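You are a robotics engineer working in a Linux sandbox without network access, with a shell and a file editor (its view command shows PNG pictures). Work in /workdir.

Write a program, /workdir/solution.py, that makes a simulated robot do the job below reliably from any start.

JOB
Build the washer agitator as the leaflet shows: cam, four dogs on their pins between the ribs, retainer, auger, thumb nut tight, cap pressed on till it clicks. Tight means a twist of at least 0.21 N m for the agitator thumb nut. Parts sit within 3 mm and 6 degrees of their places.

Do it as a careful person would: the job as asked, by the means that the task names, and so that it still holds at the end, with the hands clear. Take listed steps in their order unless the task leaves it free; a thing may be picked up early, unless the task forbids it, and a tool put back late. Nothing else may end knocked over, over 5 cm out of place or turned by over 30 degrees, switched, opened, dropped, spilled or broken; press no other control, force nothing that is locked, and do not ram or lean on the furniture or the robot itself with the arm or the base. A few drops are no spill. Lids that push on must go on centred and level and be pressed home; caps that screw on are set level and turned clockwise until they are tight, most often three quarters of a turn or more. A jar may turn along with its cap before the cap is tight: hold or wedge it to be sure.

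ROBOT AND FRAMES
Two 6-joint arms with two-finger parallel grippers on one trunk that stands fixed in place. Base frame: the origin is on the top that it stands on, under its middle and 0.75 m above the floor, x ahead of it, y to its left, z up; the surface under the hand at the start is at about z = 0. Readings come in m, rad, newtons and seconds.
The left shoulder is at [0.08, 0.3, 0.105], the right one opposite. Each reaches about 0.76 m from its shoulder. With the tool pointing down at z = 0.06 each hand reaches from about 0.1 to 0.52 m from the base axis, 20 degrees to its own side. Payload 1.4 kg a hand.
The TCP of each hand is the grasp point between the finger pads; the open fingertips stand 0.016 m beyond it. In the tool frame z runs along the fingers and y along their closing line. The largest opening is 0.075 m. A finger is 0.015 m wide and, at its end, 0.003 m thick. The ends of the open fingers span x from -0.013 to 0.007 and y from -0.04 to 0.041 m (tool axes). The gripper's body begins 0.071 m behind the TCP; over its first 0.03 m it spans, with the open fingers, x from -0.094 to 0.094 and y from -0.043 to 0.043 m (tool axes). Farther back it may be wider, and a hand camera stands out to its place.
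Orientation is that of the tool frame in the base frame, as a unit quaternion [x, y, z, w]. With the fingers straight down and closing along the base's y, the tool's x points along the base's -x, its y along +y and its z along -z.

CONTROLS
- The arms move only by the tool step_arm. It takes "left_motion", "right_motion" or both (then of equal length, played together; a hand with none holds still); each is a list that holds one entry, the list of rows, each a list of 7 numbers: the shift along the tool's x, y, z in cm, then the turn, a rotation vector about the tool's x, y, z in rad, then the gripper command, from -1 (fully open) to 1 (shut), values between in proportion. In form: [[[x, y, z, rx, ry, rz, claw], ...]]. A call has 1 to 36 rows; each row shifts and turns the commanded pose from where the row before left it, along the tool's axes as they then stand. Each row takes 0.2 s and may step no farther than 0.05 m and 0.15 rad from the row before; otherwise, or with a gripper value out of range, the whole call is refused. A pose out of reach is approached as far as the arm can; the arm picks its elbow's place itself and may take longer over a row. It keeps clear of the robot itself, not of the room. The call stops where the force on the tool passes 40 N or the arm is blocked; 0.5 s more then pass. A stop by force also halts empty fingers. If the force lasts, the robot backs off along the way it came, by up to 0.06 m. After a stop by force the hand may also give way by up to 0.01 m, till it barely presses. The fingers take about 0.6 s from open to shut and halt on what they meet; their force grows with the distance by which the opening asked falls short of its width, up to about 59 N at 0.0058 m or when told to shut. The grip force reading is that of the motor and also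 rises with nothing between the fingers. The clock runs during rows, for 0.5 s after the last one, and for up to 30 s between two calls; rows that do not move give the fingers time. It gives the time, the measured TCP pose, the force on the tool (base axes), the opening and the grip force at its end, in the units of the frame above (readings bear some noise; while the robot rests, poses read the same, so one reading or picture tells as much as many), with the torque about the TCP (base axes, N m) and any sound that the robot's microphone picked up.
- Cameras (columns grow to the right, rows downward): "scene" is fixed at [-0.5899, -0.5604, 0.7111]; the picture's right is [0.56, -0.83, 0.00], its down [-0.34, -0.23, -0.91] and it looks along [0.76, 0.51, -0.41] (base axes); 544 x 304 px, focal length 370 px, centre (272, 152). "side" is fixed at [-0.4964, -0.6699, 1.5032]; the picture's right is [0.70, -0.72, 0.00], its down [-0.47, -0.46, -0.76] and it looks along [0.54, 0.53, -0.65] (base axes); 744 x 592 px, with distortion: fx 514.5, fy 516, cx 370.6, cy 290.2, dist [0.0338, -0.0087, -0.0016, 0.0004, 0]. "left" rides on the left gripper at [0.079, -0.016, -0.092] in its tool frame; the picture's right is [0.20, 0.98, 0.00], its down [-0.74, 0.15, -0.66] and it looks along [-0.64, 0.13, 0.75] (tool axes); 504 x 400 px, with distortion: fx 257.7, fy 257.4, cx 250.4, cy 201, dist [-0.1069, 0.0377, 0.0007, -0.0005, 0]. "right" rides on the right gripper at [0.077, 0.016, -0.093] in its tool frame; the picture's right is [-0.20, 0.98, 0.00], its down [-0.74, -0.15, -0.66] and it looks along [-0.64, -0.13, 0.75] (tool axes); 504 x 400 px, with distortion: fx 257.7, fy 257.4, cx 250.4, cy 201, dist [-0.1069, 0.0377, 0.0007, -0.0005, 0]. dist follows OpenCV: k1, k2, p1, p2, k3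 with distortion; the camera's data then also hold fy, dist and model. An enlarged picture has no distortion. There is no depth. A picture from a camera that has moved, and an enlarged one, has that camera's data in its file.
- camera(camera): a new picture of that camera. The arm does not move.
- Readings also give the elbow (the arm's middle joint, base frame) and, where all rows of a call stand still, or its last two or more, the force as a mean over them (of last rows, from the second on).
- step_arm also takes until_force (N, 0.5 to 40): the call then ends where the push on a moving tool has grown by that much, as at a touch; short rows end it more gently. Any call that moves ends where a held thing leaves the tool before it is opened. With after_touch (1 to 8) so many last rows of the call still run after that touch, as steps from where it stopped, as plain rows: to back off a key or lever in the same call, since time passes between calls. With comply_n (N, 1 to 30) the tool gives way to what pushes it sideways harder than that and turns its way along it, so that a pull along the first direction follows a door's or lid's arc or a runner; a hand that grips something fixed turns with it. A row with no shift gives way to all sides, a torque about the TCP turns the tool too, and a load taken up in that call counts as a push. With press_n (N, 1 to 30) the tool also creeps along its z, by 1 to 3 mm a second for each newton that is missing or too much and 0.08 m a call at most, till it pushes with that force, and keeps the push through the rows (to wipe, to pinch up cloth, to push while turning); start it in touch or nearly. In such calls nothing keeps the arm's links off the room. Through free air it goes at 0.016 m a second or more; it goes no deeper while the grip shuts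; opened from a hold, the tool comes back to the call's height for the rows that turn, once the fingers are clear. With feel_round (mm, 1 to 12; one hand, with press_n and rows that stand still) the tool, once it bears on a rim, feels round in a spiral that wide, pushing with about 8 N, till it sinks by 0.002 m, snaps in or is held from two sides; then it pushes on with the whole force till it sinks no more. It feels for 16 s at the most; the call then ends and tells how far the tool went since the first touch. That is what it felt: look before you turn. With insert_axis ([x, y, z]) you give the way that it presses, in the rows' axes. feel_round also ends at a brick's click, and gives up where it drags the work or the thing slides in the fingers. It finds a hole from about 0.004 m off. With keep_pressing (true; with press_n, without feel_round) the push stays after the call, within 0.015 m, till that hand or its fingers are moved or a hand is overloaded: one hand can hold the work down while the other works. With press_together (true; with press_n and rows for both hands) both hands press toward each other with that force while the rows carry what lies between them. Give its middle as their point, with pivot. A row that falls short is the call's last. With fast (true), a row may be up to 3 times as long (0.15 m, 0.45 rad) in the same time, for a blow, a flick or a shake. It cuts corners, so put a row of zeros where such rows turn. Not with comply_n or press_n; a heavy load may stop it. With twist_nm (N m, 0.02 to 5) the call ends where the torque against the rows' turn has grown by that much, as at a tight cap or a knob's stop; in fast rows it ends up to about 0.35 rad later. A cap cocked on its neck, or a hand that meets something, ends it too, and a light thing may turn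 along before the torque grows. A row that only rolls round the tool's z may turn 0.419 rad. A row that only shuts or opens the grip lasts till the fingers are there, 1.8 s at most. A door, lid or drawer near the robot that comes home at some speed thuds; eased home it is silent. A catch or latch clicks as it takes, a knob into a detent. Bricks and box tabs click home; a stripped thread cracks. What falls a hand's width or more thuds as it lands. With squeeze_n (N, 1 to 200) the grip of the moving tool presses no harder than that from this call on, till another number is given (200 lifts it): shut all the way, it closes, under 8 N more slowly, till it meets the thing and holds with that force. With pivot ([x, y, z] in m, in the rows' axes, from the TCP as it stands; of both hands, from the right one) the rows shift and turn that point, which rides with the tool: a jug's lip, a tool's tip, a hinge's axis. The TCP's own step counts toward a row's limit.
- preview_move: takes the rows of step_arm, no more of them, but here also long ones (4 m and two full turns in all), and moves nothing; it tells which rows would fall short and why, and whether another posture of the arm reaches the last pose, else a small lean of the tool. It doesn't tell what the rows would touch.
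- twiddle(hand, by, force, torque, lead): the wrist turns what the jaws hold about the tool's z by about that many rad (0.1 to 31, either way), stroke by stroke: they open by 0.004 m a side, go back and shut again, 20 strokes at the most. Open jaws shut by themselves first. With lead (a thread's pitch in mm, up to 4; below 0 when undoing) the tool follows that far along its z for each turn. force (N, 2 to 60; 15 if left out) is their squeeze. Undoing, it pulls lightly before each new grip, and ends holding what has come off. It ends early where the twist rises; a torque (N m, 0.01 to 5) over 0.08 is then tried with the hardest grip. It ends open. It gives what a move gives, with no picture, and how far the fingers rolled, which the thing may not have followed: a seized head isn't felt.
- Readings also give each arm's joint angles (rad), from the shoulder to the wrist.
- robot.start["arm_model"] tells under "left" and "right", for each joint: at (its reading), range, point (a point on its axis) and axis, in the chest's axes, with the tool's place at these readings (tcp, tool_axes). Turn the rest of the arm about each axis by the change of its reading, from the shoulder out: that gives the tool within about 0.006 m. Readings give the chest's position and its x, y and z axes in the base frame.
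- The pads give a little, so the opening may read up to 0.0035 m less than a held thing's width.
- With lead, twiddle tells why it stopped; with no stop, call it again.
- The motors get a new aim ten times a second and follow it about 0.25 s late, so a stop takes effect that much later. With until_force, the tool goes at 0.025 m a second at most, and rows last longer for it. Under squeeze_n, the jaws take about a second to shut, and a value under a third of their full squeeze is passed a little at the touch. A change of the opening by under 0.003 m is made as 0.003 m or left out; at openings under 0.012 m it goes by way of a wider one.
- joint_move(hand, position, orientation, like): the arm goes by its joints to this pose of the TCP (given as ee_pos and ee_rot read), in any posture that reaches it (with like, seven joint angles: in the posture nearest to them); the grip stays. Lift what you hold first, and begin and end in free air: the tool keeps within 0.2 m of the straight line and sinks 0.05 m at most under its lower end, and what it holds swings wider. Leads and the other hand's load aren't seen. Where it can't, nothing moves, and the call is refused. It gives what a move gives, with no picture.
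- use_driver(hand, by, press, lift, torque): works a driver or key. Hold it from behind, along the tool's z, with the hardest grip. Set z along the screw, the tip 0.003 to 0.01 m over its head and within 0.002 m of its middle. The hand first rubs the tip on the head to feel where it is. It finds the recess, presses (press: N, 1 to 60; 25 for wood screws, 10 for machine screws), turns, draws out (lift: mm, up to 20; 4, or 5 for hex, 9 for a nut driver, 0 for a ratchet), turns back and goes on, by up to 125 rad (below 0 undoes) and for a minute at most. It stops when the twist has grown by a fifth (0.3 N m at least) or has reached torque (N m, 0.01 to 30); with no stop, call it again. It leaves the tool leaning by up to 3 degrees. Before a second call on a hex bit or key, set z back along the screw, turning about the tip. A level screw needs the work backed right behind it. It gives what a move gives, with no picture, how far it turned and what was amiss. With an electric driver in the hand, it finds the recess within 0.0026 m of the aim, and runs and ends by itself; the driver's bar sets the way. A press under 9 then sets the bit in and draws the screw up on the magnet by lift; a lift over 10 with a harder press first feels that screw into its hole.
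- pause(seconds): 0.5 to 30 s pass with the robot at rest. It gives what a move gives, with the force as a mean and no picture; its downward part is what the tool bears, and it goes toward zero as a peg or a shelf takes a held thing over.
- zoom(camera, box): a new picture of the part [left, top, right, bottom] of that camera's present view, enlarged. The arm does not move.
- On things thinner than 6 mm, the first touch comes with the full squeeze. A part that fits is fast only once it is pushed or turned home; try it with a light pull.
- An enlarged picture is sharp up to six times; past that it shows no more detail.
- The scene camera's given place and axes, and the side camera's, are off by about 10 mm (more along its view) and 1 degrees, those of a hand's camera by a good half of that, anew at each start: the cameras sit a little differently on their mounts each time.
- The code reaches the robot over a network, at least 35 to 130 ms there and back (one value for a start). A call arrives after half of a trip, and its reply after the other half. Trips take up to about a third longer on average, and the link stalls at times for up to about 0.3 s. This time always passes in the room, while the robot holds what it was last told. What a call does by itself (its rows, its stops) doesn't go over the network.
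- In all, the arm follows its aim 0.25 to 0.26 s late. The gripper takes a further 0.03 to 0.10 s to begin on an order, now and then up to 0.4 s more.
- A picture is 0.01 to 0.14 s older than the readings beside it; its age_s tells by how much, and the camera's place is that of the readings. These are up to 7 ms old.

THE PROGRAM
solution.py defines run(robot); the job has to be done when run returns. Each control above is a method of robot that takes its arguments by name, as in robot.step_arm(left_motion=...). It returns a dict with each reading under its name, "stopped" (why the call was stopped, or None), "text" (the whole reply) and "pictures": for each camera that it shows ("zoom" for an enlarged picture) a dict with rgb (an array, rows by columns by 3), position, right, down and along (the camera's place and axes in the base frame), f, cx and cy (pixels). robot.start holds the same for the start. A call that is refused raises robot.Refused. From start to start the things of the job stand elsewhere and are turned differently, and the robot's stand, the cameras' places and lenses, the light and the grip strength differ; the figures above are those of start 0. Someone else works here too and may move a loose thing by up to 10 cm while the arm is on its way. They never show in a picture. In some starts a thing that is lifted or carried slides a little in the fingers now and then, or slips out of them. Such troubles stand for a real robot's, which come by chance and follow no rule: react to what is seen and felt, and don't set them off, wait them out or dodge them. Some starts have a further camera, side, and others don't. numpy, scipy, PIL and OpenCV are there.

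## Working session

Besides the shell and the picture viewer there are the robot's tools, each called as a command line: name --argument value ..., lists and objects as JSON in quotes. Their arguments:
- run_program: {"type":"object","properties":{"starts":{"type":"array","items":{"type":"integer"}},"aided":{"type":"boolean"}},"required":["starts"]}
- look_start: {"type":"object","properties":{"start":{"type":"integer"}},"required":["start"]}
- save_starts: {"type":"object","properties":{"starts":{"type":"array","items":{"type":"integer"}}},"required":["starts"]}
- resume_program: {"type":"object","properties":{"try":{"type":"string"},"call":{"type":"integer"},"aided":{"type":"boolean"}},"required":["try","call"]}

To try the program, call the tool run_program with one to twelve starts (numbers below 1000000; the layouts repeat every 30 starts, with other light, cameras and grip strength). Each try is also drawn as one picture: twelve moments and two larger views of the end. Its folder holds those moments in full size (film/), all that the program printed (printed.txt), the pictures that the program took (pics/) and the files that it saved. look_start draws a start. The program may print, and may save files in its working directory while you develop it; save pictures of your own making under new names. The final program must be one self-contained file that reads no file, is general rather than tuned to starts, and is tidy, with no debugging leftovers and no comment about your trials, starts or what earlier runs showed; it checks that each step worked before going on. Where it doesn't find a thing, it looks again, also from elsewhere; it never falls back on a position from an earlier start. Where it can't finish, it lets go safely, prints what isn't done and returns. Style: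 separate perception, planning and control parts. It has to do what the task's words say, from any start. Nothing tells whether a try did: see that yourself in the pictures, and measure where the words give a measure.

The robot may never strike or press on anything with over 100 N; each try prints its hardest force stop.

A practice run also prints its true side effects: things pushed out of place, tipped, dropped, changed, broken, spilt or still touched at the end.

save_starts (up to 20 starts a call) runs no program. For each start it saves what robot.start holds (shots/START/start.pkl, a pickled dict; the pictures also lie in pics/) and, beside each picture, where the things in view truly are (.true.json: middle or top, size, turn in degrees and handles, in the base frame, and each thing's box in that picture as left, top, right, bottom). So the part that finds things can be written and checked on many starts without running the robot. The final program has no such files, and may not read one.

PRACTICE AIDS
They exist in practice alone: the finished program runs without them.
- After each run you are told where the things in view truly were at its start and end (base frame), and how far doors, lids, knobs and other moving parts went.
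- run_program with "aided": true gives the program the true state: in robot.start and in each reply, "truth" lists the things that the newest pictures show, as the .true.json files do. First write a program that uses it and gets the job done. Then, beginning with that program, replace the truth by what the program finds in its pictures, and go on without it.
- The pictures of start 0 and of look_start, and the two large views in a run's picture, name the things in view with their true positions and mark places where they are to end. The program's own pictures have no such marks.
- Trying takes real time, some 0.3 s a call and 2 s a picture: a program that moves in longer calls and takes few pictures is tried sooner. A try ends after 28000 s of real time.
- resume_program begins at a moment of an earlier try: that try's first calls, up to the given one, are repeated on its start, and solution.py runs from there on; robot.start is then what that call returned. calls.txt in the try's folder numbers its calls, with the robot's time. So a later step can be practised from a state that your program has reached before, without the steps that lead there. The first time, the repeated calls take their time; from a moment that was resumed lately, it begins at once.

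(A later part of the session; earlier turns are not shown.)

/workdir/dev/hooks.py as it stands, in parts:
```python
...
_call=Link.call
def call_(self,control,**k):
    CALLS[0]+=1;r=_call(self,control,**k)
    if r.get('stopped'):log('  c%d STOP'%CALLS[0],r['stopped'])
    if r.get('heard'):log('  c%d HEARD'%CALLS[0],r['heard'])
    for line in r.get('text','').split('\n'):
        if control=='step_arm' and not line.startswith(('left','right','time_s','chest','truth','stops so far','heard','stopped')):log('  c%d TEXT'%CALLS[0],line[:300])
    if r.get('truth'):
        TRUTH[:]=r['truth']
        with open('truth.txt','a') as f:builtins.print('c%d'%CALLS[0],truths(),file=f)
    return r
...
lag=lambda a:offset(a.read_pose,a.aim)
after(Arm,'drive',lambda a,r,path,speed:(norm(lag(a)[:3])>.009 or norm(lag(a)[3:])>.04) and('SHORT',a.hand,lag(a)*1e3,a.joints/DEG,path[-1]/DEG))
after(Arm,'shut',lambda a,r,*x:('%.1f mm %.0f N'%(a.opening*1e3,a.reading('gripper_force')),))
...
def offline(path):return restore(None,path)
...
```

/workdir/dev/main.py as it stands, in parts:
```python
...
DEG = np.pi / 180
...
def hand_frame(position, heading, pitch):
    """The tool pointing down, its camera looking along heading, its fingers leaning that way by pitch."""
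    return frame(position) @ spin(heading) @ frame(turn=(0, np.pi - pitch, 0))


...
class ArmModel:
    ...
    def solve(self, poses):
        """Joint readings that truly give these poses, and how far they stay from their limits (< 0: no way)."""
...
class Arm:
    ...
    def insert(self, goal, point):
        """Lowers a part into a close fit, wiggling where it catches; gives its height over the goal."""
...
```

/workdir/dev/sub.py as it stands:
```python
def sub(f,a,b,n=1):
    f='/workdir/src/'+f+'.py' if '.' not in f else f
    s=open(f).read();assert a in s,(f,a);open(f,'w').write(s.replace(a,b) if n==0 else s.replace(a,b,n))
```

run_program --starts '[1,2,3]'

```text
start 1: the program crashed; ended at 3 s after 3 calls; force stops 0; side effects: none; picture: runs/025_start1/film.png
truly, at the start (base frame, m): agitator base middle [0.256, -0.114, 0.076], turned 99.0 degrees; agitator cam middle [0.276, 0.253, 0.026], turned -90.0 degrees; agitator dog middle [0.373, 0.273, 0.015], turned 0.0 degrees; agitator dog middle [0.373, 0.221, 0.015], turned 0.0 degrees; agitator dog middle [0.384, 0.178, 0.015], turned 173.0 degrees; agitator dog middle [0.394, 0.134, 0.015], turned -172.0 degrees; dog retainer middle [0.276, 0.137, 0.017], turned -90.0 degrees; agitator auger middle [0.285, -0.426, 0.05], turned -63.0 degrees; agitator thumb nut middle [0.285, -0.544, 0.016], turned -41.0 degrees; agitator cap middle [0.387, -0.514, 0.024], turned 141.0 degrees; dog parts board middle [0.32, 0.195, 0.006], turned -90.0 degrees; auger parts board middle [0.303, -0.462, 0.006], turned -63.0 degrees; spray bottle middle [0.606, -0.433, 0.135], turned 21.0 degrees; washing machine agitator leaflet middle [0.589, -0.092, 0.133], turned -93.0 degrees; dish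 sponge middle [0.646, 0.213, 0.016]; carrot top middle [0.548, -0.555, 0.012], turned -157.0 degrees
truly, at the end (base frame, m): agitator base middle [0.256, -0.114, 0.076], turned 99.0 degrees; agitator cam middle [0.276, 0.253, 0.026], turned -90.0 degrees; agitator dog middle [0.373, 0.273, 0.015], turned 0.0 degrees; agitator dog middle [0.373, 0.221, 0.015], turned 0.0 degrees; agitator dog middle [0.384, 0.178, 0.015], turned 173.0 degrees; agitator dog middle [0.394, 0.134, 0.015], turned -172.0 degrees; dog retainer middle [0.276, 0.137, 0.017], turned -90.0 degrees; agitator auger middle [0.285, -0.426, 0.05], turned -63.0 degrees; agitator thumb nut middle [0.285, -0.544, 0.016], turned -41.0 degrees; agitator cap middle [0.387, -0.514, 0.024], turned 141.0 degrees; dog parts board middle [0.32, 0.195, 0.006], turned -90.0 degrees; auger parts board middle [0.303, -0.462, 0.006], turned -63.0 degrees; dish sponge middle [0.646, 0.213, 0.016]; spray bottle middle [0.606, -0.433, 0.135], turned 21.0 degrees; washing machine agitator leaflet middle [0.589, -0.092, 0.133], turned -93.0 degrees; carrot top middle [0.548, -0.555, 0.012], turned -157.0 degrees
Traceback (most recent call last):
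  File "/workdir/dev/main.py", line 1607, in run
    Job(robot).run()
    ~~~~~~~~~~~~~~^^
  File "/workdir/dev/main.py", line 1455, in run
    while self.steps and self.attempt(*self.steps[0]):
                         ~~~~~~~~~~~~^^^^^^^^^^^^^^^^
  File "/workdir/dev/hooks.py", line 115, in attempt_
    JOB[0]=job;log('== c%d %s t=%.0f cpu=%.0f'%(CALLS[0],name,job.link.readings['time_s'],time.process_time()));save(job,'c%d'%CALLS[0]);return _attempt(job,name,step)
                                                                                                                                                ~~~~~~~~^^^^^^^^^^^^^^^
  File "/workdir/dev/main.py", line 1470, in attempt
    step()
    ~~~~^^
  File "/workdir/dev/main.py", line 1498, in prepare_right
    worker.arm.glide(hand_frame((*place[:2], 0.205), worker.arm.model.azimuth(place), 16 * DEG), 0.12)
    ~~~~~~~~~~~~~~~~^^^^^^^^^^^^^^^^^^^^^^^^^^^^^^^^^^^^^^^^^^^^^^^^^^^^^^^^^^^^^^^^^^^^^^^^^^^^^^^^^^
  File "/workdir/dev/main.py", line 983, in glide
    self.drive(joints, speed, offset(self.aim, self.read_pose) * bool(self.load))
    ~~~~~~~~~~^^^^^^^^^^^^^^^^^^^^^^^^^^^^^^^^^^^^^^^^^^^^^^^^^^^^^^^^^^^^^^^^^^^
  File "/workdir/dev/hooks.py", line 81, in new
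    c=CALLS[0];r=old(self,*a,**k);s=fn(self,r,*a,**k)
                                    ~~^^^^^^^^^^^^^^^
TypeError: <lambda>() takes 4 positional arguments but 5 were given

start 2: the program crashed; ended at 3 s after 3 calls; force stops 0; side effects: none; picture: runs/025_start2/film.png
truly, at the start (base frame, m): agitator base middle [0.211, -0.101, 0.076], turned 84.0 degrees; agitator cam middle [0.221, 0.359, 0.026], turned -93.0 degrees; agitator dog middle [0.332, 0.374, 0.015], turned -139.0 degrees; agitator dog middle [0.316, 0.322, 0.015], turned -3.0 degrees; agitator dog middle [0.321, 0.277, 0.015], turned 118.0 degrees; agitator dog middle [0.31, 0.218, 0.015], turned -3.0 degrees; dog retainer middle [0.215, 0.244, 0.017], turned -93.0 degrees; agitator auger middle [0.266, -0.332, 0.05], turned -82.0 degrees; agitator thumb nut middle [0.233, -0.459, 0.016], turned 124.0 degrees; agitator cap middle [0.345, -0.443, 0.024], turned 62.0 degrees; dog parts board middle [0.262, 0.299, 0.006], turned -93.0 degrees; spray bottle trigger middle [0.511, -0.315, 0.225], turned to -0.0 degrees (shut 0.0, open 20.0); spray bottle middle [0.548, -0.313, 0.135], turned 3.0 degrees; dish sponge middle [0.582, 0.292, 0.016]; auger parts board middle [0.271, -0.372, 0.006], turned -82.0 degrees; washing machine agitator leaflet middle [0.551, -0.023, 0.133], turned -89.0 degrees
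truly, at the end (base frame, m): agitator base middle [0.211, -0.101, 0.076], turned 84.0 degrees; agitator cam middle [0.221, 0.359, 0.026], turned -93.0 degrees; agitator dog middle [0.332, 0.374, 0.015], turned -139.0 degrees; agitator dog middle [0.316, 0.322, 0.015], turned -3.0 degrees; agitator dog middle [0.321, 0.277, 0.015], turned 118.0 degrees; agitator dog middle [0.31, 0.218, 0.015], turned -3.0 degrees; dog retainer middle [0.215, 0.244, 0.017], turned -93.0 degrees; agitator auger middle [0.266, -0.332, 0.05], turned -82.0 degrees; agitator thumb nut middle [0.233, -0.459, 0.016], turned 124.0 degrees; agitator cap middle [0.345, -0.443, 0.024], turned 62.0 degrees; dog parts board middle [0.262, 0.299, 0.006], turned -93.0 degrees; dish sponge middle [0.582, 0.292, 0.016]; spray bottle trigger middle [0.511, -0.315, 0.225], turned to -0.0 degrees (shut 0.0, open 20.0); auger parts board middle [0.271, -0.372, 0.006], turned -82.0 degrees; spray bottle middle [0.548, -0.313, 0.135], turned 3.0 degrees; washing machine agitator leaflet middle [0.551, -0.023, 0.133], turned -89.0 degrees
truly, parts that move: spray bottle trigger turns from 0 (shut) to 20 (open) degrees: -0 at the start, -0 to -0 on the way, -0 at the end
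Traceback (most recent call last):
  File "/workdir/dev/main.py", line 1607, in run
    Job(robot).run()
    ~~~~~~~~~~~~~~^^
  File "/workdir/dev/main.py", line 1455, in run
    while self.steps and self.attempt(*self.steps[0]):
                         ~~~~~~~~~~~~^^^^^^^^^^^^^^^^
  File "/workdir/dev/hooks.py", line 115, in attempt_
    JOB[0]=job;log('== c%d %s t=%.0f cpu=%.0f'%(CALLS[0],name,job.link.readings['time_s'],time.process_time()));save(job,'c%d'%CALLS[0]);return _attempt(job,name,step)
                                                                                                                                                ~~~~~~~~^^^^^^^^^^^^^^^
  File "/workdir/dev/main.py", line 1470, in attempt
    step()
    ~~~~^^
  File "/workdir/dev/main.py", line 1498, in prepare_right
    worker.arm.glide(hand_frame((*place[:2], 0.205), worker.arm.model.azimuth(place), 16 * DEG), 0.12)
    ~~~~~~~~~~~~~~~~^^^^^^^^^^^^^^^^^^^^^^^^^^^^^^^^^^^^^^^^^^^^^^^^^^^^^^^^^^^^^^^^^^^^^^^^^^^^^^^^^^
  File "/workdir/dev/main.py", line 983, in glide
    self.drive(joints, speed, offset(self.aim, self.read_pose) * bool(self.load))
    ~~~~~~~~~~^^^^^^^^^^^^^^^^^^^^^^^^^^^^^^^^^^^^^^^^^^^^^^^^^^^^^^^^^^^^^^^^^^^
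  File "/workdir/dev/hooks.py", line 81, in new
    c=CALLS[0];r=old(self,*a,**k);s=fn(self,r,*a,**k)
                                    ~~^^^^^^^^^^^^^^^
TypeError: <lambda>() takes 4 positional arguments but 5 were given

start 3: the program crashed; ended at 3 s after 3 calls; force stops 0; side effects: none; picture: runs/025_start3/film.png
truly, at the start (base frame, m): agitator base middle [0.217, -0.161, 0.076], turned -178.0 degrees; agitator cam middle [0.326, 0.251, 0.026], turned -88.0 degrees; agitator dog middle [0.418, 0.271, 0.015], turned 56.0 degrees; agitator dog middle [0.423, 0.223, 0.015], turned 2.0 degrees; agitator dog middle [0.413, 0.179, 0.015], turned 35.0 degrees; agitator dog middle [0.41, 0.123, 0.015], turned 40.0 degrees; dog retainer middle [0.33, 0.136, 0.017], turned -88.0 degrees; agitator auger middle [0.34, -0.453, 0.05], turned -89.0 degrees; agitator thumb nut middle [0.298, -0.568, 0.016], turned -89.0 degrees; agitator cap middle [0.396, -0.574, 0.024], turned 9.0 degrees; dog parts board middle [0.372, 0.195, 0.006], turned -88.0 degrees; spray bottle middle [0.546, -0.425, 0.135], turned 18.0 degrees; spray bottle trigger middle [0.511, -0.436, 0.225], turned to -0.0 degrees (shut 0.0, open 20.0); auger parts board middle [0.341, -0.493, 0.006], turned -89.0 degrees; dish sponge middle [0.605, 0.177, 0.016]; washing machine agitator leaflet middle [0.602, -0.12, 0.133], turned -91.0 degrees
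truly, at the end (base frame, m): agitator base middle [0.217, -0.161, 0.076], turned -178.0 degrees; agitator cam middle [0.326, 0.251, 0.026], turned -88.0 degrees; agitator dog middle [0.418, 0.271, 0.015], turned 56.0 degrees; agitator dog middle [0.423, 0.223, 0.015], turned 2.0 degrees; agitator dog middle [0.413, 0.179, 0.015], turned 35.0 degrees; agitator dog middle [0.41, 0.123, 0.015], turned 40.0 degrees; dog retainer middle [0.33, 0.136, 0.017], turned -88.0 degrees; agitator auger middle [0.34, -0.453, 0.05], turned -89.0 degrees; agitator thumb nut middle [0.298, -0.568, 0.016], turned -89.0 degrees; agitator cap middle [0.396, -0.574, 0.024], turned 9.0 degrees; dog parts board middle [0.372, 0.195, 0.006], turned -88.0 degrees; spray bottle trigger middle [0.511, -0.436, 0.225], turned to -0.0 degrees (shut 0.0, open 20.0); dish sponge middle [0.605, 0.177, 0.016]; auger parts board middle [0.341, -0.493, 0.006], turned -89.0 degrees; spray bottle middle [0.546, -0.425, 0.135], turned 18.0 degrees; washing machine agitator leaflet middle [0.602, -0.12, 0.133], turned -91.0 degrees
truly, parts that move: spray bottle trigger turns from 0 (shut) to 20 (open) degrees: -0 at the start, -0 to -0 on the way, -0 at the end
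Traceback (most recent call last):
  File "/workdir/dev/main.py", line 1607, in run
    Job(robot).run()
    ~~~~~~~~~~~~~~^^
  File "/workdir/dev/main.py", line 1455, in run
    while self.steps and self.attempt(*self.steps[0]):
                         ~~~~~~~~~~~~^^^^^^^^^^^^^^^^
  File "/workdir/dev/hooks.py", line 115, in attempt_
    JOB[0]=job;log('== c%d %s t=%.0f cpu=%.0f'%(CALLS[0],name,job.link.readings['time_s'],time.process_time()));save(job,'c%d'%CALLS[0]);return _attempt(job,name,step)
                                                                                                                                                ~~~~~~~~^^^^^^^^^^^^^^^
  File "/workdir/dev/main.py", line 1470, in attempt
    step()
    ~~~~^^
  File "/workdir/dev/main.py", line 1498, in prepare_right
    worker.arm.glide(hand_frame((*place[:2], 0.205), worker.arm.model.azimuth(place), 16 * DEG), 0.12)
    ~~~~~~~~~~~~~~~~^^^^^^^^^^^^^^^^^^^^^^^^^^^^^^^^^^^^^^^^^^^^^^^^^^^^^^^^^^^^^^^^^^^^^^^^^^^^^^^^^^
  File "/workdir/dev/main.py", line 983, in glide
    self.drive(joints, speed, offset(self.aim, self.read_pose) * bool(self.load))
    ~~~~~~~~~~^^^^^^^^^^^^^^^^^^^^^^^^^^^^^^^^^^^^^^^^^^^^^^^^^^^^^^^^^^^^^^^^^^^
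  File "/workdir/dev/hooks.py", line 81, in new
    c=CALLS[0];r=old(self,*a,**k);s=fn(self,r,*a,**k)
                                    ~~^^^^^^^^^^^^^^^
TypeError: <lambda>() takes 4 positional arguments but 5 were given
```

```bash
cd /workdir && python3 - <<'E'
import sys;sys.path.insert(0,'/workdir/dev')
from sub import sub
sub('dev/hooks.py','lambda a,r,path,speed:','lambda a,r,path,*x:')
sub('dev/hooks.py','''r=old(self,*a,**k);s=fn(self,r,*a,**k)
''','''r=old(self,*a,**k)
        try:s=fn(self,r,*a,**k)
        except Exception as e:s=('LOGERR',repr(e))
''')
sub('dev/hooks.py',"""    CALLS[0]+=1;r=_call(self,control,**k)
""","""    CALLS[0]+=1
    if CALLS[0]>1900:raise SystemExit('too many calls')
    r=_call(self,control,**k)
""")
sub('dev/hooks.py',"""t=%.0f cpu=%.0f'%(CALLS[0],name,job.link.readings['time_s'],time.process_time()))""","""t=%.0f cpu=%.0f wall=%s'%(CALLS[0],name,job.link.readings['time_s'],time.process_time(),time.strftime('%H:%M:%S')))""")
E
```

```text
(no output)
```

run_program --starts '[1,2,3]'

```text
start 1: the program ran to its end; ended at 1270 s after 836 calls; force stops 0; side effects: none; picture: runs/026_start1/film.png
truly, at the start (base frame, m): agitator base middle [0.256, -0.114, 0.076], turned 99.0 degrees; agitator cam middle [0.276, 0.253, 0.026], turned -90.0 degrees; agitator dog middle [0.373, 0.273, 0.015], turned 0.0 degrees; agitator dog middle [0.373, 0.221, 0.015], turned 0.0 degrees; agitator dog middle [0.384, 0.178, 0.015], turned 173.0 degrees; agitator dog middle [0.394, 0.134, 0.015], turned -172.0 degrees; dog retainer middle [0.276, 0.137, 0.017], turned -90.0 degrees; agitator auger middle [0.285, -0.426, 0.05], turned -63.0 degrees; agitator thumb nut middle [0.285, -0.544, 0.016],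 turned -41.0 degrees; agitator cap middle [0.387, -0.514, 0.024], turned 141.0 degrees; dog parts board middle [0.32, 0.195, 0.006], turned -90.0 degrees; auger parts board middle [0.303, -0.462, 0.006], turned -63.0 degrees; spray bottle middle [0.606, -0.433, 0.135], turned 21.0 degrees; washing machine agitator leaflet middle [0.589, -0.092, 0.133], turned -93.0 degrees; dish sponge middle [0.646, 0.213, 0.016]; carrot top middle [0.548, -0.555, 0.012], turned -157.0 degrees
truly, at the end (base frame, m): agitator base middle [0.197, -0.128, 0.076], turned 99.0 degrees; agitator cam middle [0.197, -0.127, 0.09], turned 14.0 degrees; agitator dog middle [0.184, -0.099, 0.085], turned 179.0 degrees; agitator dog middle [0.169, -0.14, 0.085], turned -93.0 degrees; agitator dog middle [0.211, -0.156, 0.085], turned -3.0 degrees; dog retainer middle [0.197, -0.127, 0.102], turned -152.0 degrees; agitator auger middle [0.196, -0.128, 0.1], turned -65.0 degrees; agitator thumb nut middle [0.197, -0.128, 0.15], turned 103.0 degrees; agitator cap middle [0.196, -0.128, 0.15], turned -81.0 degrees; auger parts board middle [0.303, -0.462, 0.006], turned -63.0 degrees; dog parts board middle [0.32, 0.195, 0.006], turned -90.0 degrees; spray bottle middle [0.606, -0.433, 0.135], turned 21.0 degrees; carrot top middle [0.548, -0.555, 0.012], turned -157.0 degrees; celery stub middle [0.544, -0.597, 0.012], turned -37.0 degrees; scrap saucer middle [0.559, -0.579, 0.01], turned -7.0 degrees; washing machine agitator leaflet middle [0.589, -0.092, 0.133], turned -93.0 degrees
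c99 Trying to fit the cam: the right arm was stopped: stopped in row 4 (right hand): the held thing left the tool; the commanded pose is now the measured one.
c836 The agitator is built.

start 2: the program ran to its end; ended at 177 s after 87 calls; force stops 0; side effects: none; picture: runs/026_start2/film.png
truly, at the start (base frame, m): agitator base middle [0.211, -0.101, 0.076], turned 84.0 degrees; agitator cam middle [0.221, 0.359, 0.026], turned -93.0 degrees; agitator dog middle [0.332, 0.374, 0.015], turned -139.0 degrees; agitator dog middle [0.316, 0.322, 0.015], turned -3.0 degrees; agitator dog middle [0.321, 0.277, 0.015], turned 118.0 degrees; agitator dog middle [0.31, 0.218, 0.015], turned -3.0 degrees; dog retainer middle [0.215, 0.244, 0.017], turned -93.0 degrees; agitator auger middle [0.266, -0.332, 0.05], turned -82.0 degrees; agitator thumb nut middle [0.233, -0.459, 0.016], turned 124.0 degrees; agitator cap middle [0.345, -0.443, 0.024], turned 62.0 degrees; dog parts board middle [0.262, 0.299, 0.006], turned -93.0 degrees; spray bottle trigger middle [0.511, -0.315, 0.225], turned to -0.0 degrees (shut 0.0, open 20.0); spray bottle middle [0.548, -0.313, 0.135], turned 3.0 degrees; dish sponge middle [0.582, 0.292, 0.016]; auger parts board middle [0.271, -0.372, 0.006], turned -82.0 degrees; washing machine agitator leaflet middle [0.551, -0.023, 0.133], turned -89.0 degrees
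truly, at the end (base frame, m): agitator base middle [0.211, -0.101, 0.076], turned 84.0 degrees; agitator cam middle [0.221, 0.359, 0.026], turned -93.0 degrees; agitator dog middle [0.332, 0.374, 0.015], turned -139.0 degrees; agitator dog middle [0.316, 0.322, 0.015], turned -3.0 degrees; agitator dog middle [0.321, 0.277, 0.015], turned 118.0 degrees; agitator dog middle [0.31, 0.218, 0.015], turned -3.0 degrees; dog retainer middle [0.215, 0.244, 0.017], turned -93.0 degrees; agitator auger middle [0.266, -0.332, 0.05], turned -82.0 degrees; agitator thumb nut middle [0.233, -0.459, 0.016], turned 124.0 degrees; agitator cap middle [0.345, -0.443, 0.024], turned 62.0 degrees; auger parts board middle [0.271, -0.372, 0.006], turned -82.0 degrees; dog parts board middle [0.262, 0.299, 0.006], turned -93.0 degrees; spray bottle trigger middle [0.511, -0.315, 0.225], turned to -0.0 degrees (shut 0.0, open 20.0); spray bottle middle [0.548, -0.313, 0.135], turned 3.0 degrees; carrot top middle [0.533, -0.454, 0.012], turned -163.0 degrees; celery stub middle [0.525, -0.496, 0.012], turned -43.0 degrees
truly, parts that move: spray bottle trigger turns from 0 (shut) to 20 (open) degrees: -0 at the start, -0 to -0 on the way, -0 at the end
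c53 Trying to fit the cam: no grasp suits the cam.
c60 Trying to fit the cam: no grasp suits the cam.
c66 Trying to fit the cam: no grasp suits the cam.
c72 Trying to fit the cam: no grasp suits the cam.
c78 Trying to fit the cam: no grasp suits the cam.
c84 Trying to fit the cam: no grasp suits the cam.
c87 Not done: fit the cam; fit dog 1; fit dog 2; fit dog 3; fit dog 4; fit the retainer; fit the auger; start the thumb nut; tighten the thumb nut; set the cap on; press the cap home; take the hands away

start 3: the program ran to its end; ended at 349 s after 218 calls; force stops 0; side effects: none; picture: runs/026_start3/film.png
truly, at the start (base frame, m): agitator base middle [0.217, -0.161, 0.076], turned -178.0 degrees; agitator cam middle [0.326, 0.251, 0.026], turned -88.0 degrees; agitator dog middle [0.418, 0.271, 0.015], turned 56.0 degrees; agitator dog middle [0.423, 0.223, 0.015], turned 2.0 degrees; agitator dog middle [0.413, 0.179, 0.015], turned 35.0 degrees; agitator dog middle [0.41, 0.123, 0.015], turned 40.0 degrees; dog retainer middle [0.33, 0.136, 0.017], turned -88.0 degrees; agitator auger middle [0.34, -0.453, 0.05], turned -89.0 degrees; agitator thumb nut middle [0.298, -0.568, 0.016], turned -89.0 degrees; agitator cap middle [0.396, -0.574, 0.024], turned 9.0 degrees; dog parts board middle [0.372, 0.195, 0.006], turned -88.0 degrees; spray bottle middle [0.546, -0.425, 0.135], turned 18.0 degrees; spray bottle trigger middle [0.511, -0.436, 0.225], turned to -0.0 degrees (shut 0.0, open 20.0); auger parts board middle [0.341, -0.493, 0.006], turned -89.0 degrees; dish sponge middle [0.605, 0.177, 0.016]; washing machine agitator leaflet middle [0.602, -0.12, 0.133], turned -91.0 degrees
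truly, at the end (base frame, m): agitator base middle [0.217, -0.161, 0.076], turned -178.0 degrees; agitator cam middle [0.218, -0.161, 0.09], turned -177.0 degrees; agitator dog middle [0.423, 0.223, 0.015], turned 2.0 degrees; agitator dog middle [0.203, -0.025, 0.007], turned 40.0 degrees; dog retainer middle [0.33, 0.136, 0.017], turned -88.0 degrees; agitator auger middle [0.34, -0.453, 0.05], turned -89.0 degrees; agitator thumb nut middle [0.298, -0.568, 0.016], turned -89.0 degrees; agitator cap middle [0.396, -0.574, 0.024], turned 9.0 degrees; auger parts board middle [0.341, -0.493, 0.006], turned -89.0 degrees; spray bottle trigger middle [0.511, -0.436, 0.225], turned to -0.0 degrees (shut 0.0, open 20.0); dog parts board middle [0.372, 0.195, 0.006], turned -88.0 degrees; spray bottle middle [0.546, -0.425, 0.135], turned 18.0 degrees; carrot top middle [0.57, -0.561, 0.012], turned -150.0 degrees; washing machine agitator leaflet middle [0.602, -0.12, 0.133], turned -91.0 degrees; dish sponge middle [0.605, 0.177, 0.016]; scrap saucer middle [0.583, -0.583, 0.01], turned -1.0 degrees
truly, parts that move: spray bottle trigger turns from 0 (shut) to 20 (open) degrees: -0 at the start, -0 to -0 on the way, -0 at the end
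c181 Trying to fit dog 1: the dog is not where it was.
c190 Trying to fit dog 1: no grasp suits the dog.
c197 Trying to fit dog 1: no grasp suits the dog.
c203 Trying to fit dog 1: no grasp suits the dog.
c209 Trying to fit dog 1: no grasp suits the dog.
c215 Trying to fit dog 1: no grasp suits the dog.
c218 Not done: fit dog 1; fit dog 2; fit dog 3; fit dog 4; fit the retainer; fit the auger; start the thumb nut; tighten the thumb nut; set the cap on; press the cap home; take the hands away
```

```bash
cd /workdir; for r in runs/026*; do echo $r; grep '^==\|^!!' $r/log.txt; done
```

```text
runs/026_start1
== c2 find the base t=0 cpu=1 wall=00:58:08
== c29 find the parts t=36 cpu=9 wall=00:58:52
== c59 fit the cam t=122 cpu=49 wall=01:00:43
!! c99 Trying to fit the cam: the right arm was stopped: stopped in row 4 (right hand): the held thing left the tool; the commanded pose is now the measured one.
== c99 recover right opening 0.0
== c174 fit dog 1 t=276 cpu=80 wall=01:03:36
== c246 fit dog 2 t=374 cpu=102 wall=01:05:40
== c312 fit dog 3 t=471 cpu=124 wall=01:07:40
== c392 fit dog 4 t=589 cpu=148 wall=01:10:16
== c471 fit the retainer t=703 cpu=172 wall=01:13:00
== c540 fit the auger t=789 cpu=184 wall=01:14:50
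== c587 start the thumb nut t=841 cpu=189 wall=01:16:06
== c618 tighten the thumb nut t=888 cpu=195 wall=01:17:35
== c787 set the cap on t=1198 cpu=210 wall=01:32:11
== c818 press the cap home t=1238 cpu=215 wall=01:33:20
== c835 take the hands away t=1266 cpu=216 wall=01:35:05
!! c836 The agitator is built.
runs/026_start2
== c2 find the base t=0 cpu=1 wall=00:58:07
== c25 find the parts t=36 cpu=9 wall=00:58:52
== c53 fit the cam t=119 cpu=46 wall=01:00:37
!! c53 Trying to fit the cam: no grasp suits the cam.
== c53 recover left opening 75.2
!! c60 Trying to fit the cam: no grasp suits the cam.
== c60 recover left opening 75.2
!! c66 Trying to fit the cam: no grasp suits the cam.
== c66 recover left opening 75.2
!! c72 Trying to fit the cam: no grasp suits the cam.
== c72 recover left opening 75.2
!! c78 Trying to fit the cam: no grasp suits the cam.
== c78 recover left opening 75.2
!! c84 Trying to fit the cam: no grasp suits the cam.
== c84 recover left opening 75.2
!! c87 Not done: fit the cam; fit dog 1; fit dog 2; fit dog 3; fit dog 4; fit the retainer; fit the auger; start the thumb nut; tighten the thumb nut; set the cap on; press the cap home; take the hands away
runs/026_start3
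== c2 find the base t=0 cpu=1 wall=00:58:06
== c29 find the parts t=34 cpu=10 wall=00:58:50
== c60 fit the cam t=126 cpu=52 wall=01:00:46
== c152 fit dog 1 t=231 cpu=71 wall=01:02:55
!! c181 Trying to fit dog 1: the dog is not where it was.
== c181 recover right opening 41.7
!! c190 Trying to fit dog 1: no grasp suits the dog.
== c190 recover left opening 33.9
!! c197 Trying to fit dog 1: no grasp suits the dog.
== c197 recover left opening 33.9
!! c203 Trying to fit dog 1: no grasp suits the dog.
== c203 recover left opening 33.9
!! c209 Trying to fit dog 1: no grasp suits the dog.
== c209 recover left opening 33.9
!! c215 Trying to fit dog 1: no grasp suits the dog.
== c215 recover left opening 33.9
!! c218 Not done: fit dog 1; fit dog 2; fit dog 3; fit dog 4; fit the retainer; fit the auger; start the thumb nut; tighten the thumb nut; set the cap on; press the cap home; take the hands away
```

```bash
cd /workdir && cat dev/layouts.py; sed -n 1,48p runs/026_start2/log.txt | cut -c1-200
```

```text
import json,glob,pickle
import numpy as np
def truth(s):
    th={}
    for f in sorted(glob.glob(f'/workdir/shots/{s}/pics/*.true.json')):
        for t in json.load(open(f))['things']:
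            th[(t['name'],tuple(t['centre']))]=t
    return list(th.values())
if __name__=='__main__':
  for s in range(30):
    T=truth(s)
    st=pickle.load(open(f'shots/{s}/start.pkl','rb'))
    g=lambda n:[ (t['centre'][0],t['centre'][1],int(t.get('yaw',0))) for t in T if t['name']==n]
    print(s,'side' in st['pictures'],np.round(st['left_ee_pos'][:2],2),np.round(st['right_ee_pos'][:2],2),'base',g('agitator base'),'dogb',g('dog parts board'),'augb',g('auger parts board'),'spray',g('spray bottle'),'leaf',g('washing machine agitator leaflet'),len(g('agitator dog')))
    szs={(t['name'],tuple(t.get('size',[])),t.get('tilt')) for t in T if 'agit' in t['name'] or 'dog' in t['name']}
    if s==0: s0=szs
    if szs-s0: print('   ',szs-s0)
  print({t['name'] for s in range(30) for t in truth(s)})
  #1 c1 camera_mount fingers 0.99 (1.1 3.4 3.4 y0.0 t0.3) d [1.1 3.4 3.4] [-0.  -0.3  0. ] 0.2s
  #2 c2 camera_mount fingers 0.98 (-11.5 -6.9 7.6 y-0.1 t0.1) d [-11.5  -6.9   7.6] [ 0.  -0.1 -0.1] 0.3s
== c2 find the base t=0 cpu=1 wall=00:58:07
  c3 TEXT head pan, tilt: [0.18, 1.169]
  c4 TEXT head pan, tilt: [0.18, 1.169]
  c5 TEXT head pan, tilt: [0.18, 1.169]
  #3 c6 detect base 0.70 (209.6 -70.4 9.4 y82.8 t5.0) 0.6s
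  #4 c7 sight base 0.64 (207.7 -73.7 12.9 y82.7 t4.3) d [-1.8 -3.3  3.5] [ 4.3 -0.3 -0.1] 0.2s
  #5 c8 sight base 0.64 (207.6 -74.1 13.5 y82.7 t4.2) d [-0.2 -0.5  0.5] [ 4.2 -0.3  0. ] 0.5s
  c9 TEXT head pan, tilt: [0.18, 1.169]
  #6 c10 sight base 0.79 (198.5 -93.4 -4.4 y82.5 t1.2) d [-7.1  6.1 -4.4] [ 1.   0.6 -0.1] 0.5s
  c11 TEXT head pan, tilt: [0.18, 1.169]
  #7 c12 sight base 0.76 (202.1 -94.9 2.5 y82.1 t1.4) d [-2.2  5.6  2.5] [ 1.3  0.4 -0.4] 0.5s
  c13 TEXT head pan, tilt: [0.18, 1.169]
  #8 c14 sight base 0.75 (205.5 -98.6 -1.7 y83.1 t0.2) d [ 3.   1.4 -1.7] [ 0.1 -0.2  0.1] 0.2s
  c15 TEXT head pan, tilt: [0.18, 1.169]
  #9 c16 sight base 0.79 (203.1 -101.2 -0.2 y82.3 t0.3) d [ 1.7  1.3 -0.2] [ 0.3 -0.  -0. ] 0.2s
  c17 TEXT head pan, tilt: [0.18, 1.169]
  #10 c18 sight base 0.76 (202.1 -101.3 0.1 y82.3 t0.1) d [1.3 1.2 0.1] [ 0.1 -0.1  0.1] 0.2s
  c19 TEXT head pan, tilt: [0.18, 1.169]
  #11 c20 sight base 0.75 (200.8 -101.0 -0.8 y82.3 t0.2) d [ 0.5  1.8 -0.8] [-0.1  0.2  0.1] 0.2s
   c5-20 calibrate [-0.  -0.4  0.9  3.1  3.   0.2] [ 0.6  1.5 -1.1] [ 0.6  0.  -0.1]
  c21 TEXT head pan, tilt: [0.18, 1.169]
  #12 c22 detect auger 0.68 (251.1 -336.8 9.5 y-62.7 t0.6) 1.0s
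  #13 c23 sight auger 0.74 (251.3 -337.0 9.3 y-69.5 t0.7) d [ 0.2 -0.2 -0.2] [-0.7  0.  -6.8] 0.2s
  #14 c23 detect cap 0.77 (327.2 -449.5 9.4 y0.0 t0.1) 0.1s
  #15 c24 sight cap 0.84 (327.0 -449.5 9.7 y5.2 t0.5) d [-0.3 -0.1  0.4] [-0.5  0.2  5.2] 0.2s
  #16 c24 detect thumb nut 0.70 (215.3 -462.8 9.0 y0.0 t0.0) 0.2s
  #17 c25 sight thumb nut 0.62 (215.0 -462.3 9.8 y0.1 t0.3) d [-0.3  0.5  0.8] [-0.2  0.2  0.1] 0.1s
== c25 find the parts t=36 cpu=9 wall=00:58:52
  c26 TEXT head pan, tilt: [0.18, 1.169]
  c27 TEXT head pan, tilt: [0.18, 1.169]
  #18 c28 detect cam 0.78 (221.5 363.7 10.2 y85.6 t1.6) 0.5s
  #19 c29 sight cam 0.78 (221.6 363.8 9.9 y85.6 t1.7) d [ 0.1  0.1 -0.3] [ 1.1  1.2 -0.1] 0.7s
  #20 c30 sight cam 0.77 (221.7 363.7 10.1 y85.6 t1.6) d [ 0.  -0.1  0.2] [1.1 1.2 0. ] 6.9s
  c31 TEXT head pan, tilt: [0.18, 1.169]
  #21 c32 sight cam 0.82 (224.7 356.5 8.2 y85.6 t0.6) d [-4.5 -1.6  0.2] [-0.   0.6  0. ] 8.0s
  c33 TEXT head pan, tilt: [0.18, 1.169]
  #22 c34 sight cam 0.85 (224.9 355.6 8.5 y86.2 t0.8) d [-2.  -0.7  0.5] [ 0.3  0.7 -0.2] 6.8s
  c35 TEXT head pan, tilt: [0.18, 1.169]
  #23 c36 sight cam 0.81 (225.3 355.5 7.4 y86.3 t0.2) d [-0.6  0.8 -0.6] [-0.1  0.1 -0.1] 1.7s
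  c37 TEXT head pan, tilt: [0.18, 1.169]
  #24 c38 sight cam 0.86 (226.8 356.4 7.5 y86.5 t0.1) d [ 0.7  1.3 -0.5] [-0.1  0.1 -0.1] 1.6s
  c39 TEXT head pan, tilt: [0.18, 1.169]
  #25 c40 sight cam 0.79 (226.4 356.5 8.3 y86.6 t0.1) d [-0.1  0.9  0.3] [ 0.1 -0.   0.3] 1.5s
  c41 TEXT head pan, tilt: [0.18, 1.169]
  #26 c42 sight cam 0.79 (224.8 356.8 8.0 y86.4 t0.3) d [-1.7  1.1 -0. ] [ 0.1  0.3 -0. ] 1.6s
   c27-42 calibrate [-0.  -0.5  0.1 -1.4 -1.3  1. ] [ 0.3  0.2 -0.2] [-0.3  0.3 -0. ]
```

View /workdir/runs/026_start1/film.png

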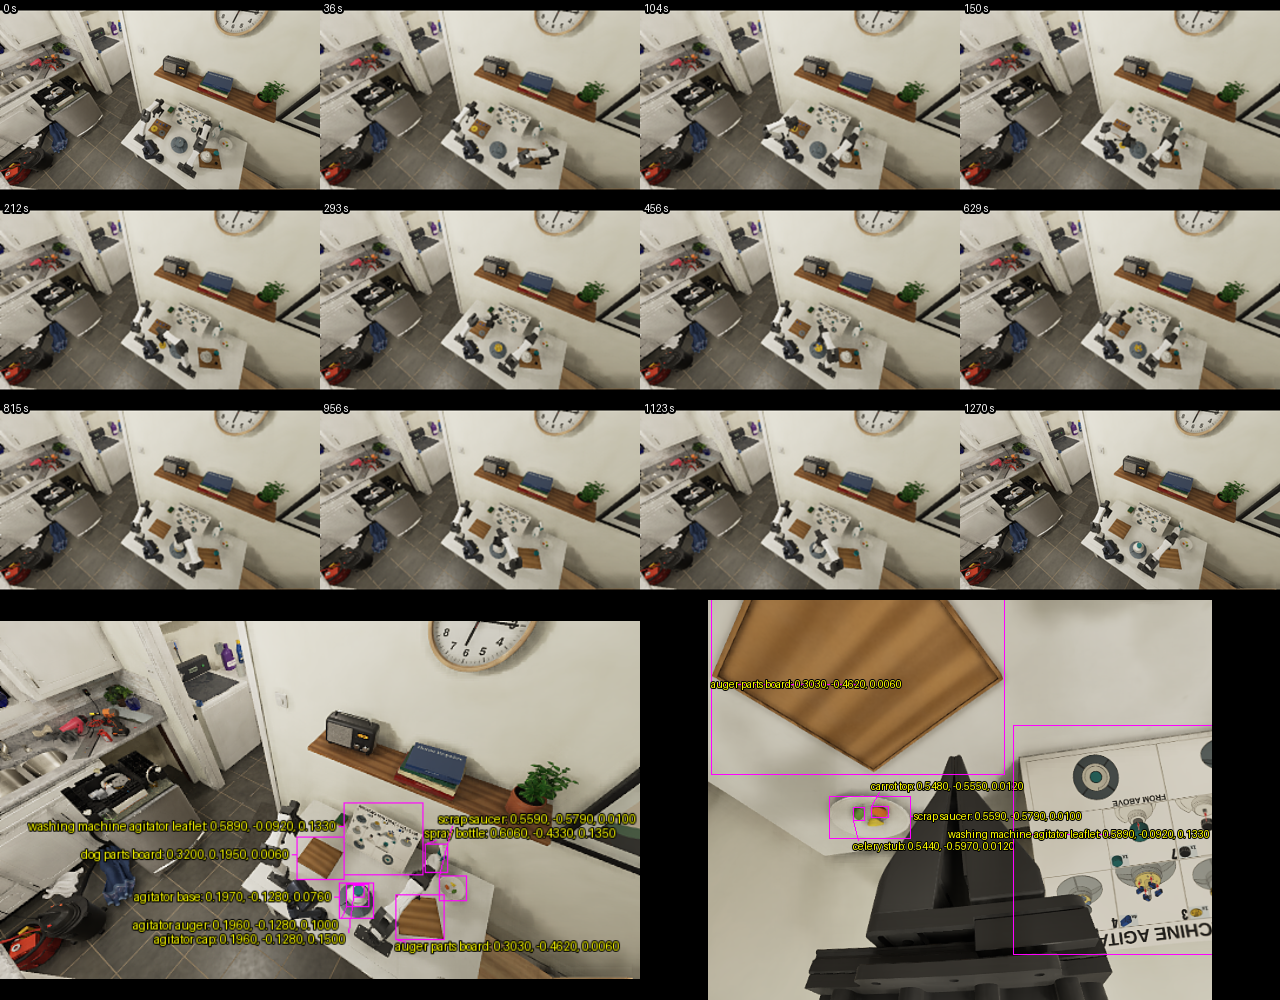

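```bash
cd /workdir && cat > /tmp/t1.py <<'E'
import sys;sys.path.insert(0,'/workdir/dev')
from hooks import *
j=offline('/workdir/runs/026_start2/state_c53.pkl')
w=j.left;m=w.arm.model
print(m.limits/DEG,m.points*1e3,m.errors[:6]/DEG)
for z in (0.012,0.03,0.065,0.1,0.15):
  print('z',z)
  for pitch in (-45,-30,-15,0,10,20,30):
    rs=np.arange(0.05,0.6,0.005)
    P=np.array([hand_frame((0.08+r,0.3,z),0,pitch*DEG) for r in rs]);J,room=m.solve(P)
    ok=rs[room>0.03];print('  pitch',pitch,ok.min().round(3)*1e3 if len(ok) else None,ok.max().round(3)*1e3 if len(ok) else None,J[room>0.03][[0,-1]].ravel()/DEG if len(ok) else '')
E
python3 /tmp/t1.py
```

```text
[[-148.   173. ]
 [ -88.   118. ]
 [   2.   125.5]
 [ -88.    88. ]
 [   2.   178. ]
 [-118.   118. ]] [[ 60.  300.   64. ]
 [ 80.  299.8 104.9]
 [192.7 298.9 343.7]
 [444.7 296.8 353.3]
 [482.7 296.5 278.5]
 [442.4 296.6 244. ]] [-0.  -0.5  0.1 -1.4 -1.3  1. ]
z 0.012
  pitch -45 95.0 180.0 [ -0.1  28.8 122.9  74.9  91.2  -1.2  -0.1  42.6  97.8  86.1  91.1  -1.1]
  pitch -30 125.0 265.0 [ -0.1  19.2 123.3  69.   91.1  -1.2  -0.1  45.8  79.7  86.   91.1  -1.1]
  pitch -15 165.0 360.0 [ -0.1  12.1 123.2  61.2  91.1  -1.2  -0.1  54.3  56.1  86.1  91.1  -1.1]
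  pitch 0 215.0 445.0 [ -0.1   7.8 123.3  50.4  91.1  -1.2  -0.1  64.9  31.6  85.   91.1  -1.1]
  pitch 10 255.0 490.0 [ -0.1   6.9 123.4  41.2  91.   -1.2  -0.1  67.6  25.4  78.5  91.   -1.1]
  pitch 20 300.0 535.0 [ -0.1   7.8 123.3  30.4  91.   -1.2  -0.1  69.9  21.7  69.9  91.   -1.1]
  pitch 30 345.0 580.0 [ -0.1   9.8 123.8  18.   91.   -1.2  -0.1  72.5  19.1  60.   91.   -1.1]
z 0.03
  pitch -45 90.0 155.0 [ -0.1  25.  123.3  78.2  91.2  -1.2  -0.1  35.9 104.8  85.7  91.1  -1.1]
  pitch -30 120.0 245.0 [ -0.1  15.8 122.8  72.8  91.1  -1.2  -0.1  39.9  85.6  85.9  91.1  -1.1]
  pitch -15 155.0 345.0 [ -0.1   8.1 123.4  65.1  91.1  -1.2  -0.1  49.2  61.4  85.9  91.1  -1.1]
  pitch 0 205.0 435.0 [ -0.1   3.9 123.1  54.5  91.1  -1.2  -0.1  60.2  36.6  84.7  91.1  -1.1]
  pitch 10 245.0 485.0 [ -0.1   3.1 123.   45.4  91.   -1.2  -0.1  66.5  23.4  81.6  91.   -1.1]
  pitch 20 290.0 530.0 [ -0.1   4.  123.   34.5  91.   -1.2  -0.1  69.1  19.1  73.3  91.   -1.1]
  pitch 30 335.0 575.0 [ -0.1   5.8 123.7  22.   91.   -1.2  -0.1  71.2  17.5  62.9  91.   -1.1]
z 0.065
  pitch -45 80.0 90.0 [ -0.2  18.  123.3  85.2  91.2  -1.2  -0.1  19.8 120.7  86.   91.2  -1.2]
  pitch -30 100.0 190.0 [ -0.2   7.7 123.6  80.2  91.1  -1.2  -0.1  25.8  99.8  86.   91.1  -1.1]
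  pitch -15 130.0 305.0 [ -0.2  -0.4 123.8  73.2  91.1  -1.2  -0.1  37.4  73.6  85.5  91.1  -1.1]
  pitch 0 175.0 415.0 [ -0.2  -5.2 123.6  63.1  91.1  -1.2  -0.1  52.8  42.4  86.3  91.1  -1.1]
  pitch 10 215.0 470.0 [ -0.2  -5.9 123.4  54.1  91.   -1.2  -0.1  60.9  26.2  84.4  91.   -1.1]
  pitch 20 260.0 515.0 [ -0.1  -5.2 123.5  43.1  91.   -1.2  -0.1  62.4  24.1  75.   91.   -1.1]
  pitch 30 310.0 560.0 [ -0.1  -2.5 123.7  30.3  91.   -1.2  -0.1  63.1  25.4  63.1  91.   -1.1]
z 0.1
  pitch -45 None None 
  pitch -30 None None 
  pitch -15 100.0 250.0 [ -0.2  -9.2 123.4  82.3  91.1  -1.2  -0.1  23.5  86.8  86.2  91.1  -1.2]
  pitch 0 140.0 380.0 [ -0.2 -14.5 123.1  72.9  91.1  -1.2  -0.1  41.6  54.2  85.7  91.1  -1.1]
  pitch 10 175.0 445.0 [ -0.2 -16.2 123.5  64.3  91.   -1.2  -0.1  51.   36.6  83.8  91.   -1.1]
  pitch 20 225.0 500.0 [ -0.2 -14.4 123.   53.   91.   -1.2  -0.1  60.   20.4  81.2  91.   -1.1]
  pitch 30 275.0 545.0 [ -0.2 -12.1 123.8  39.9  91.   -1.2  -0.1  59.3  24.4  67.8  91.   -1.1]
z 0.15
  pitch -45 None None 
  pitch -30 None None 
  pitch -15 None None 
  pitch 0 115.0 300.0 [ -0.2 -19.7 115.3  86.   91.1  -1.3  -0.1  21.3  74.   86.2  91.1  -1.2]
  pitch 10 75.0 400.0 [ -0.4 -37.6 122.9  86.2  91.   -1.4  -0.1  38.3  47.2  86.   91.   -1.1]
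  pitch 20 120.0 465.0 [ -0.3 -37.3 123.6  75.2  90.9  -1.3  -0.1  48.3  30.5  82.8  91.   -1.1]
  pitch 30 195.0 520.0 [ -0.2 -30.3 123.5  58.4  90.9  -1.2  -0.1  58.3  13.6  79.5  91.   -1.1]
```

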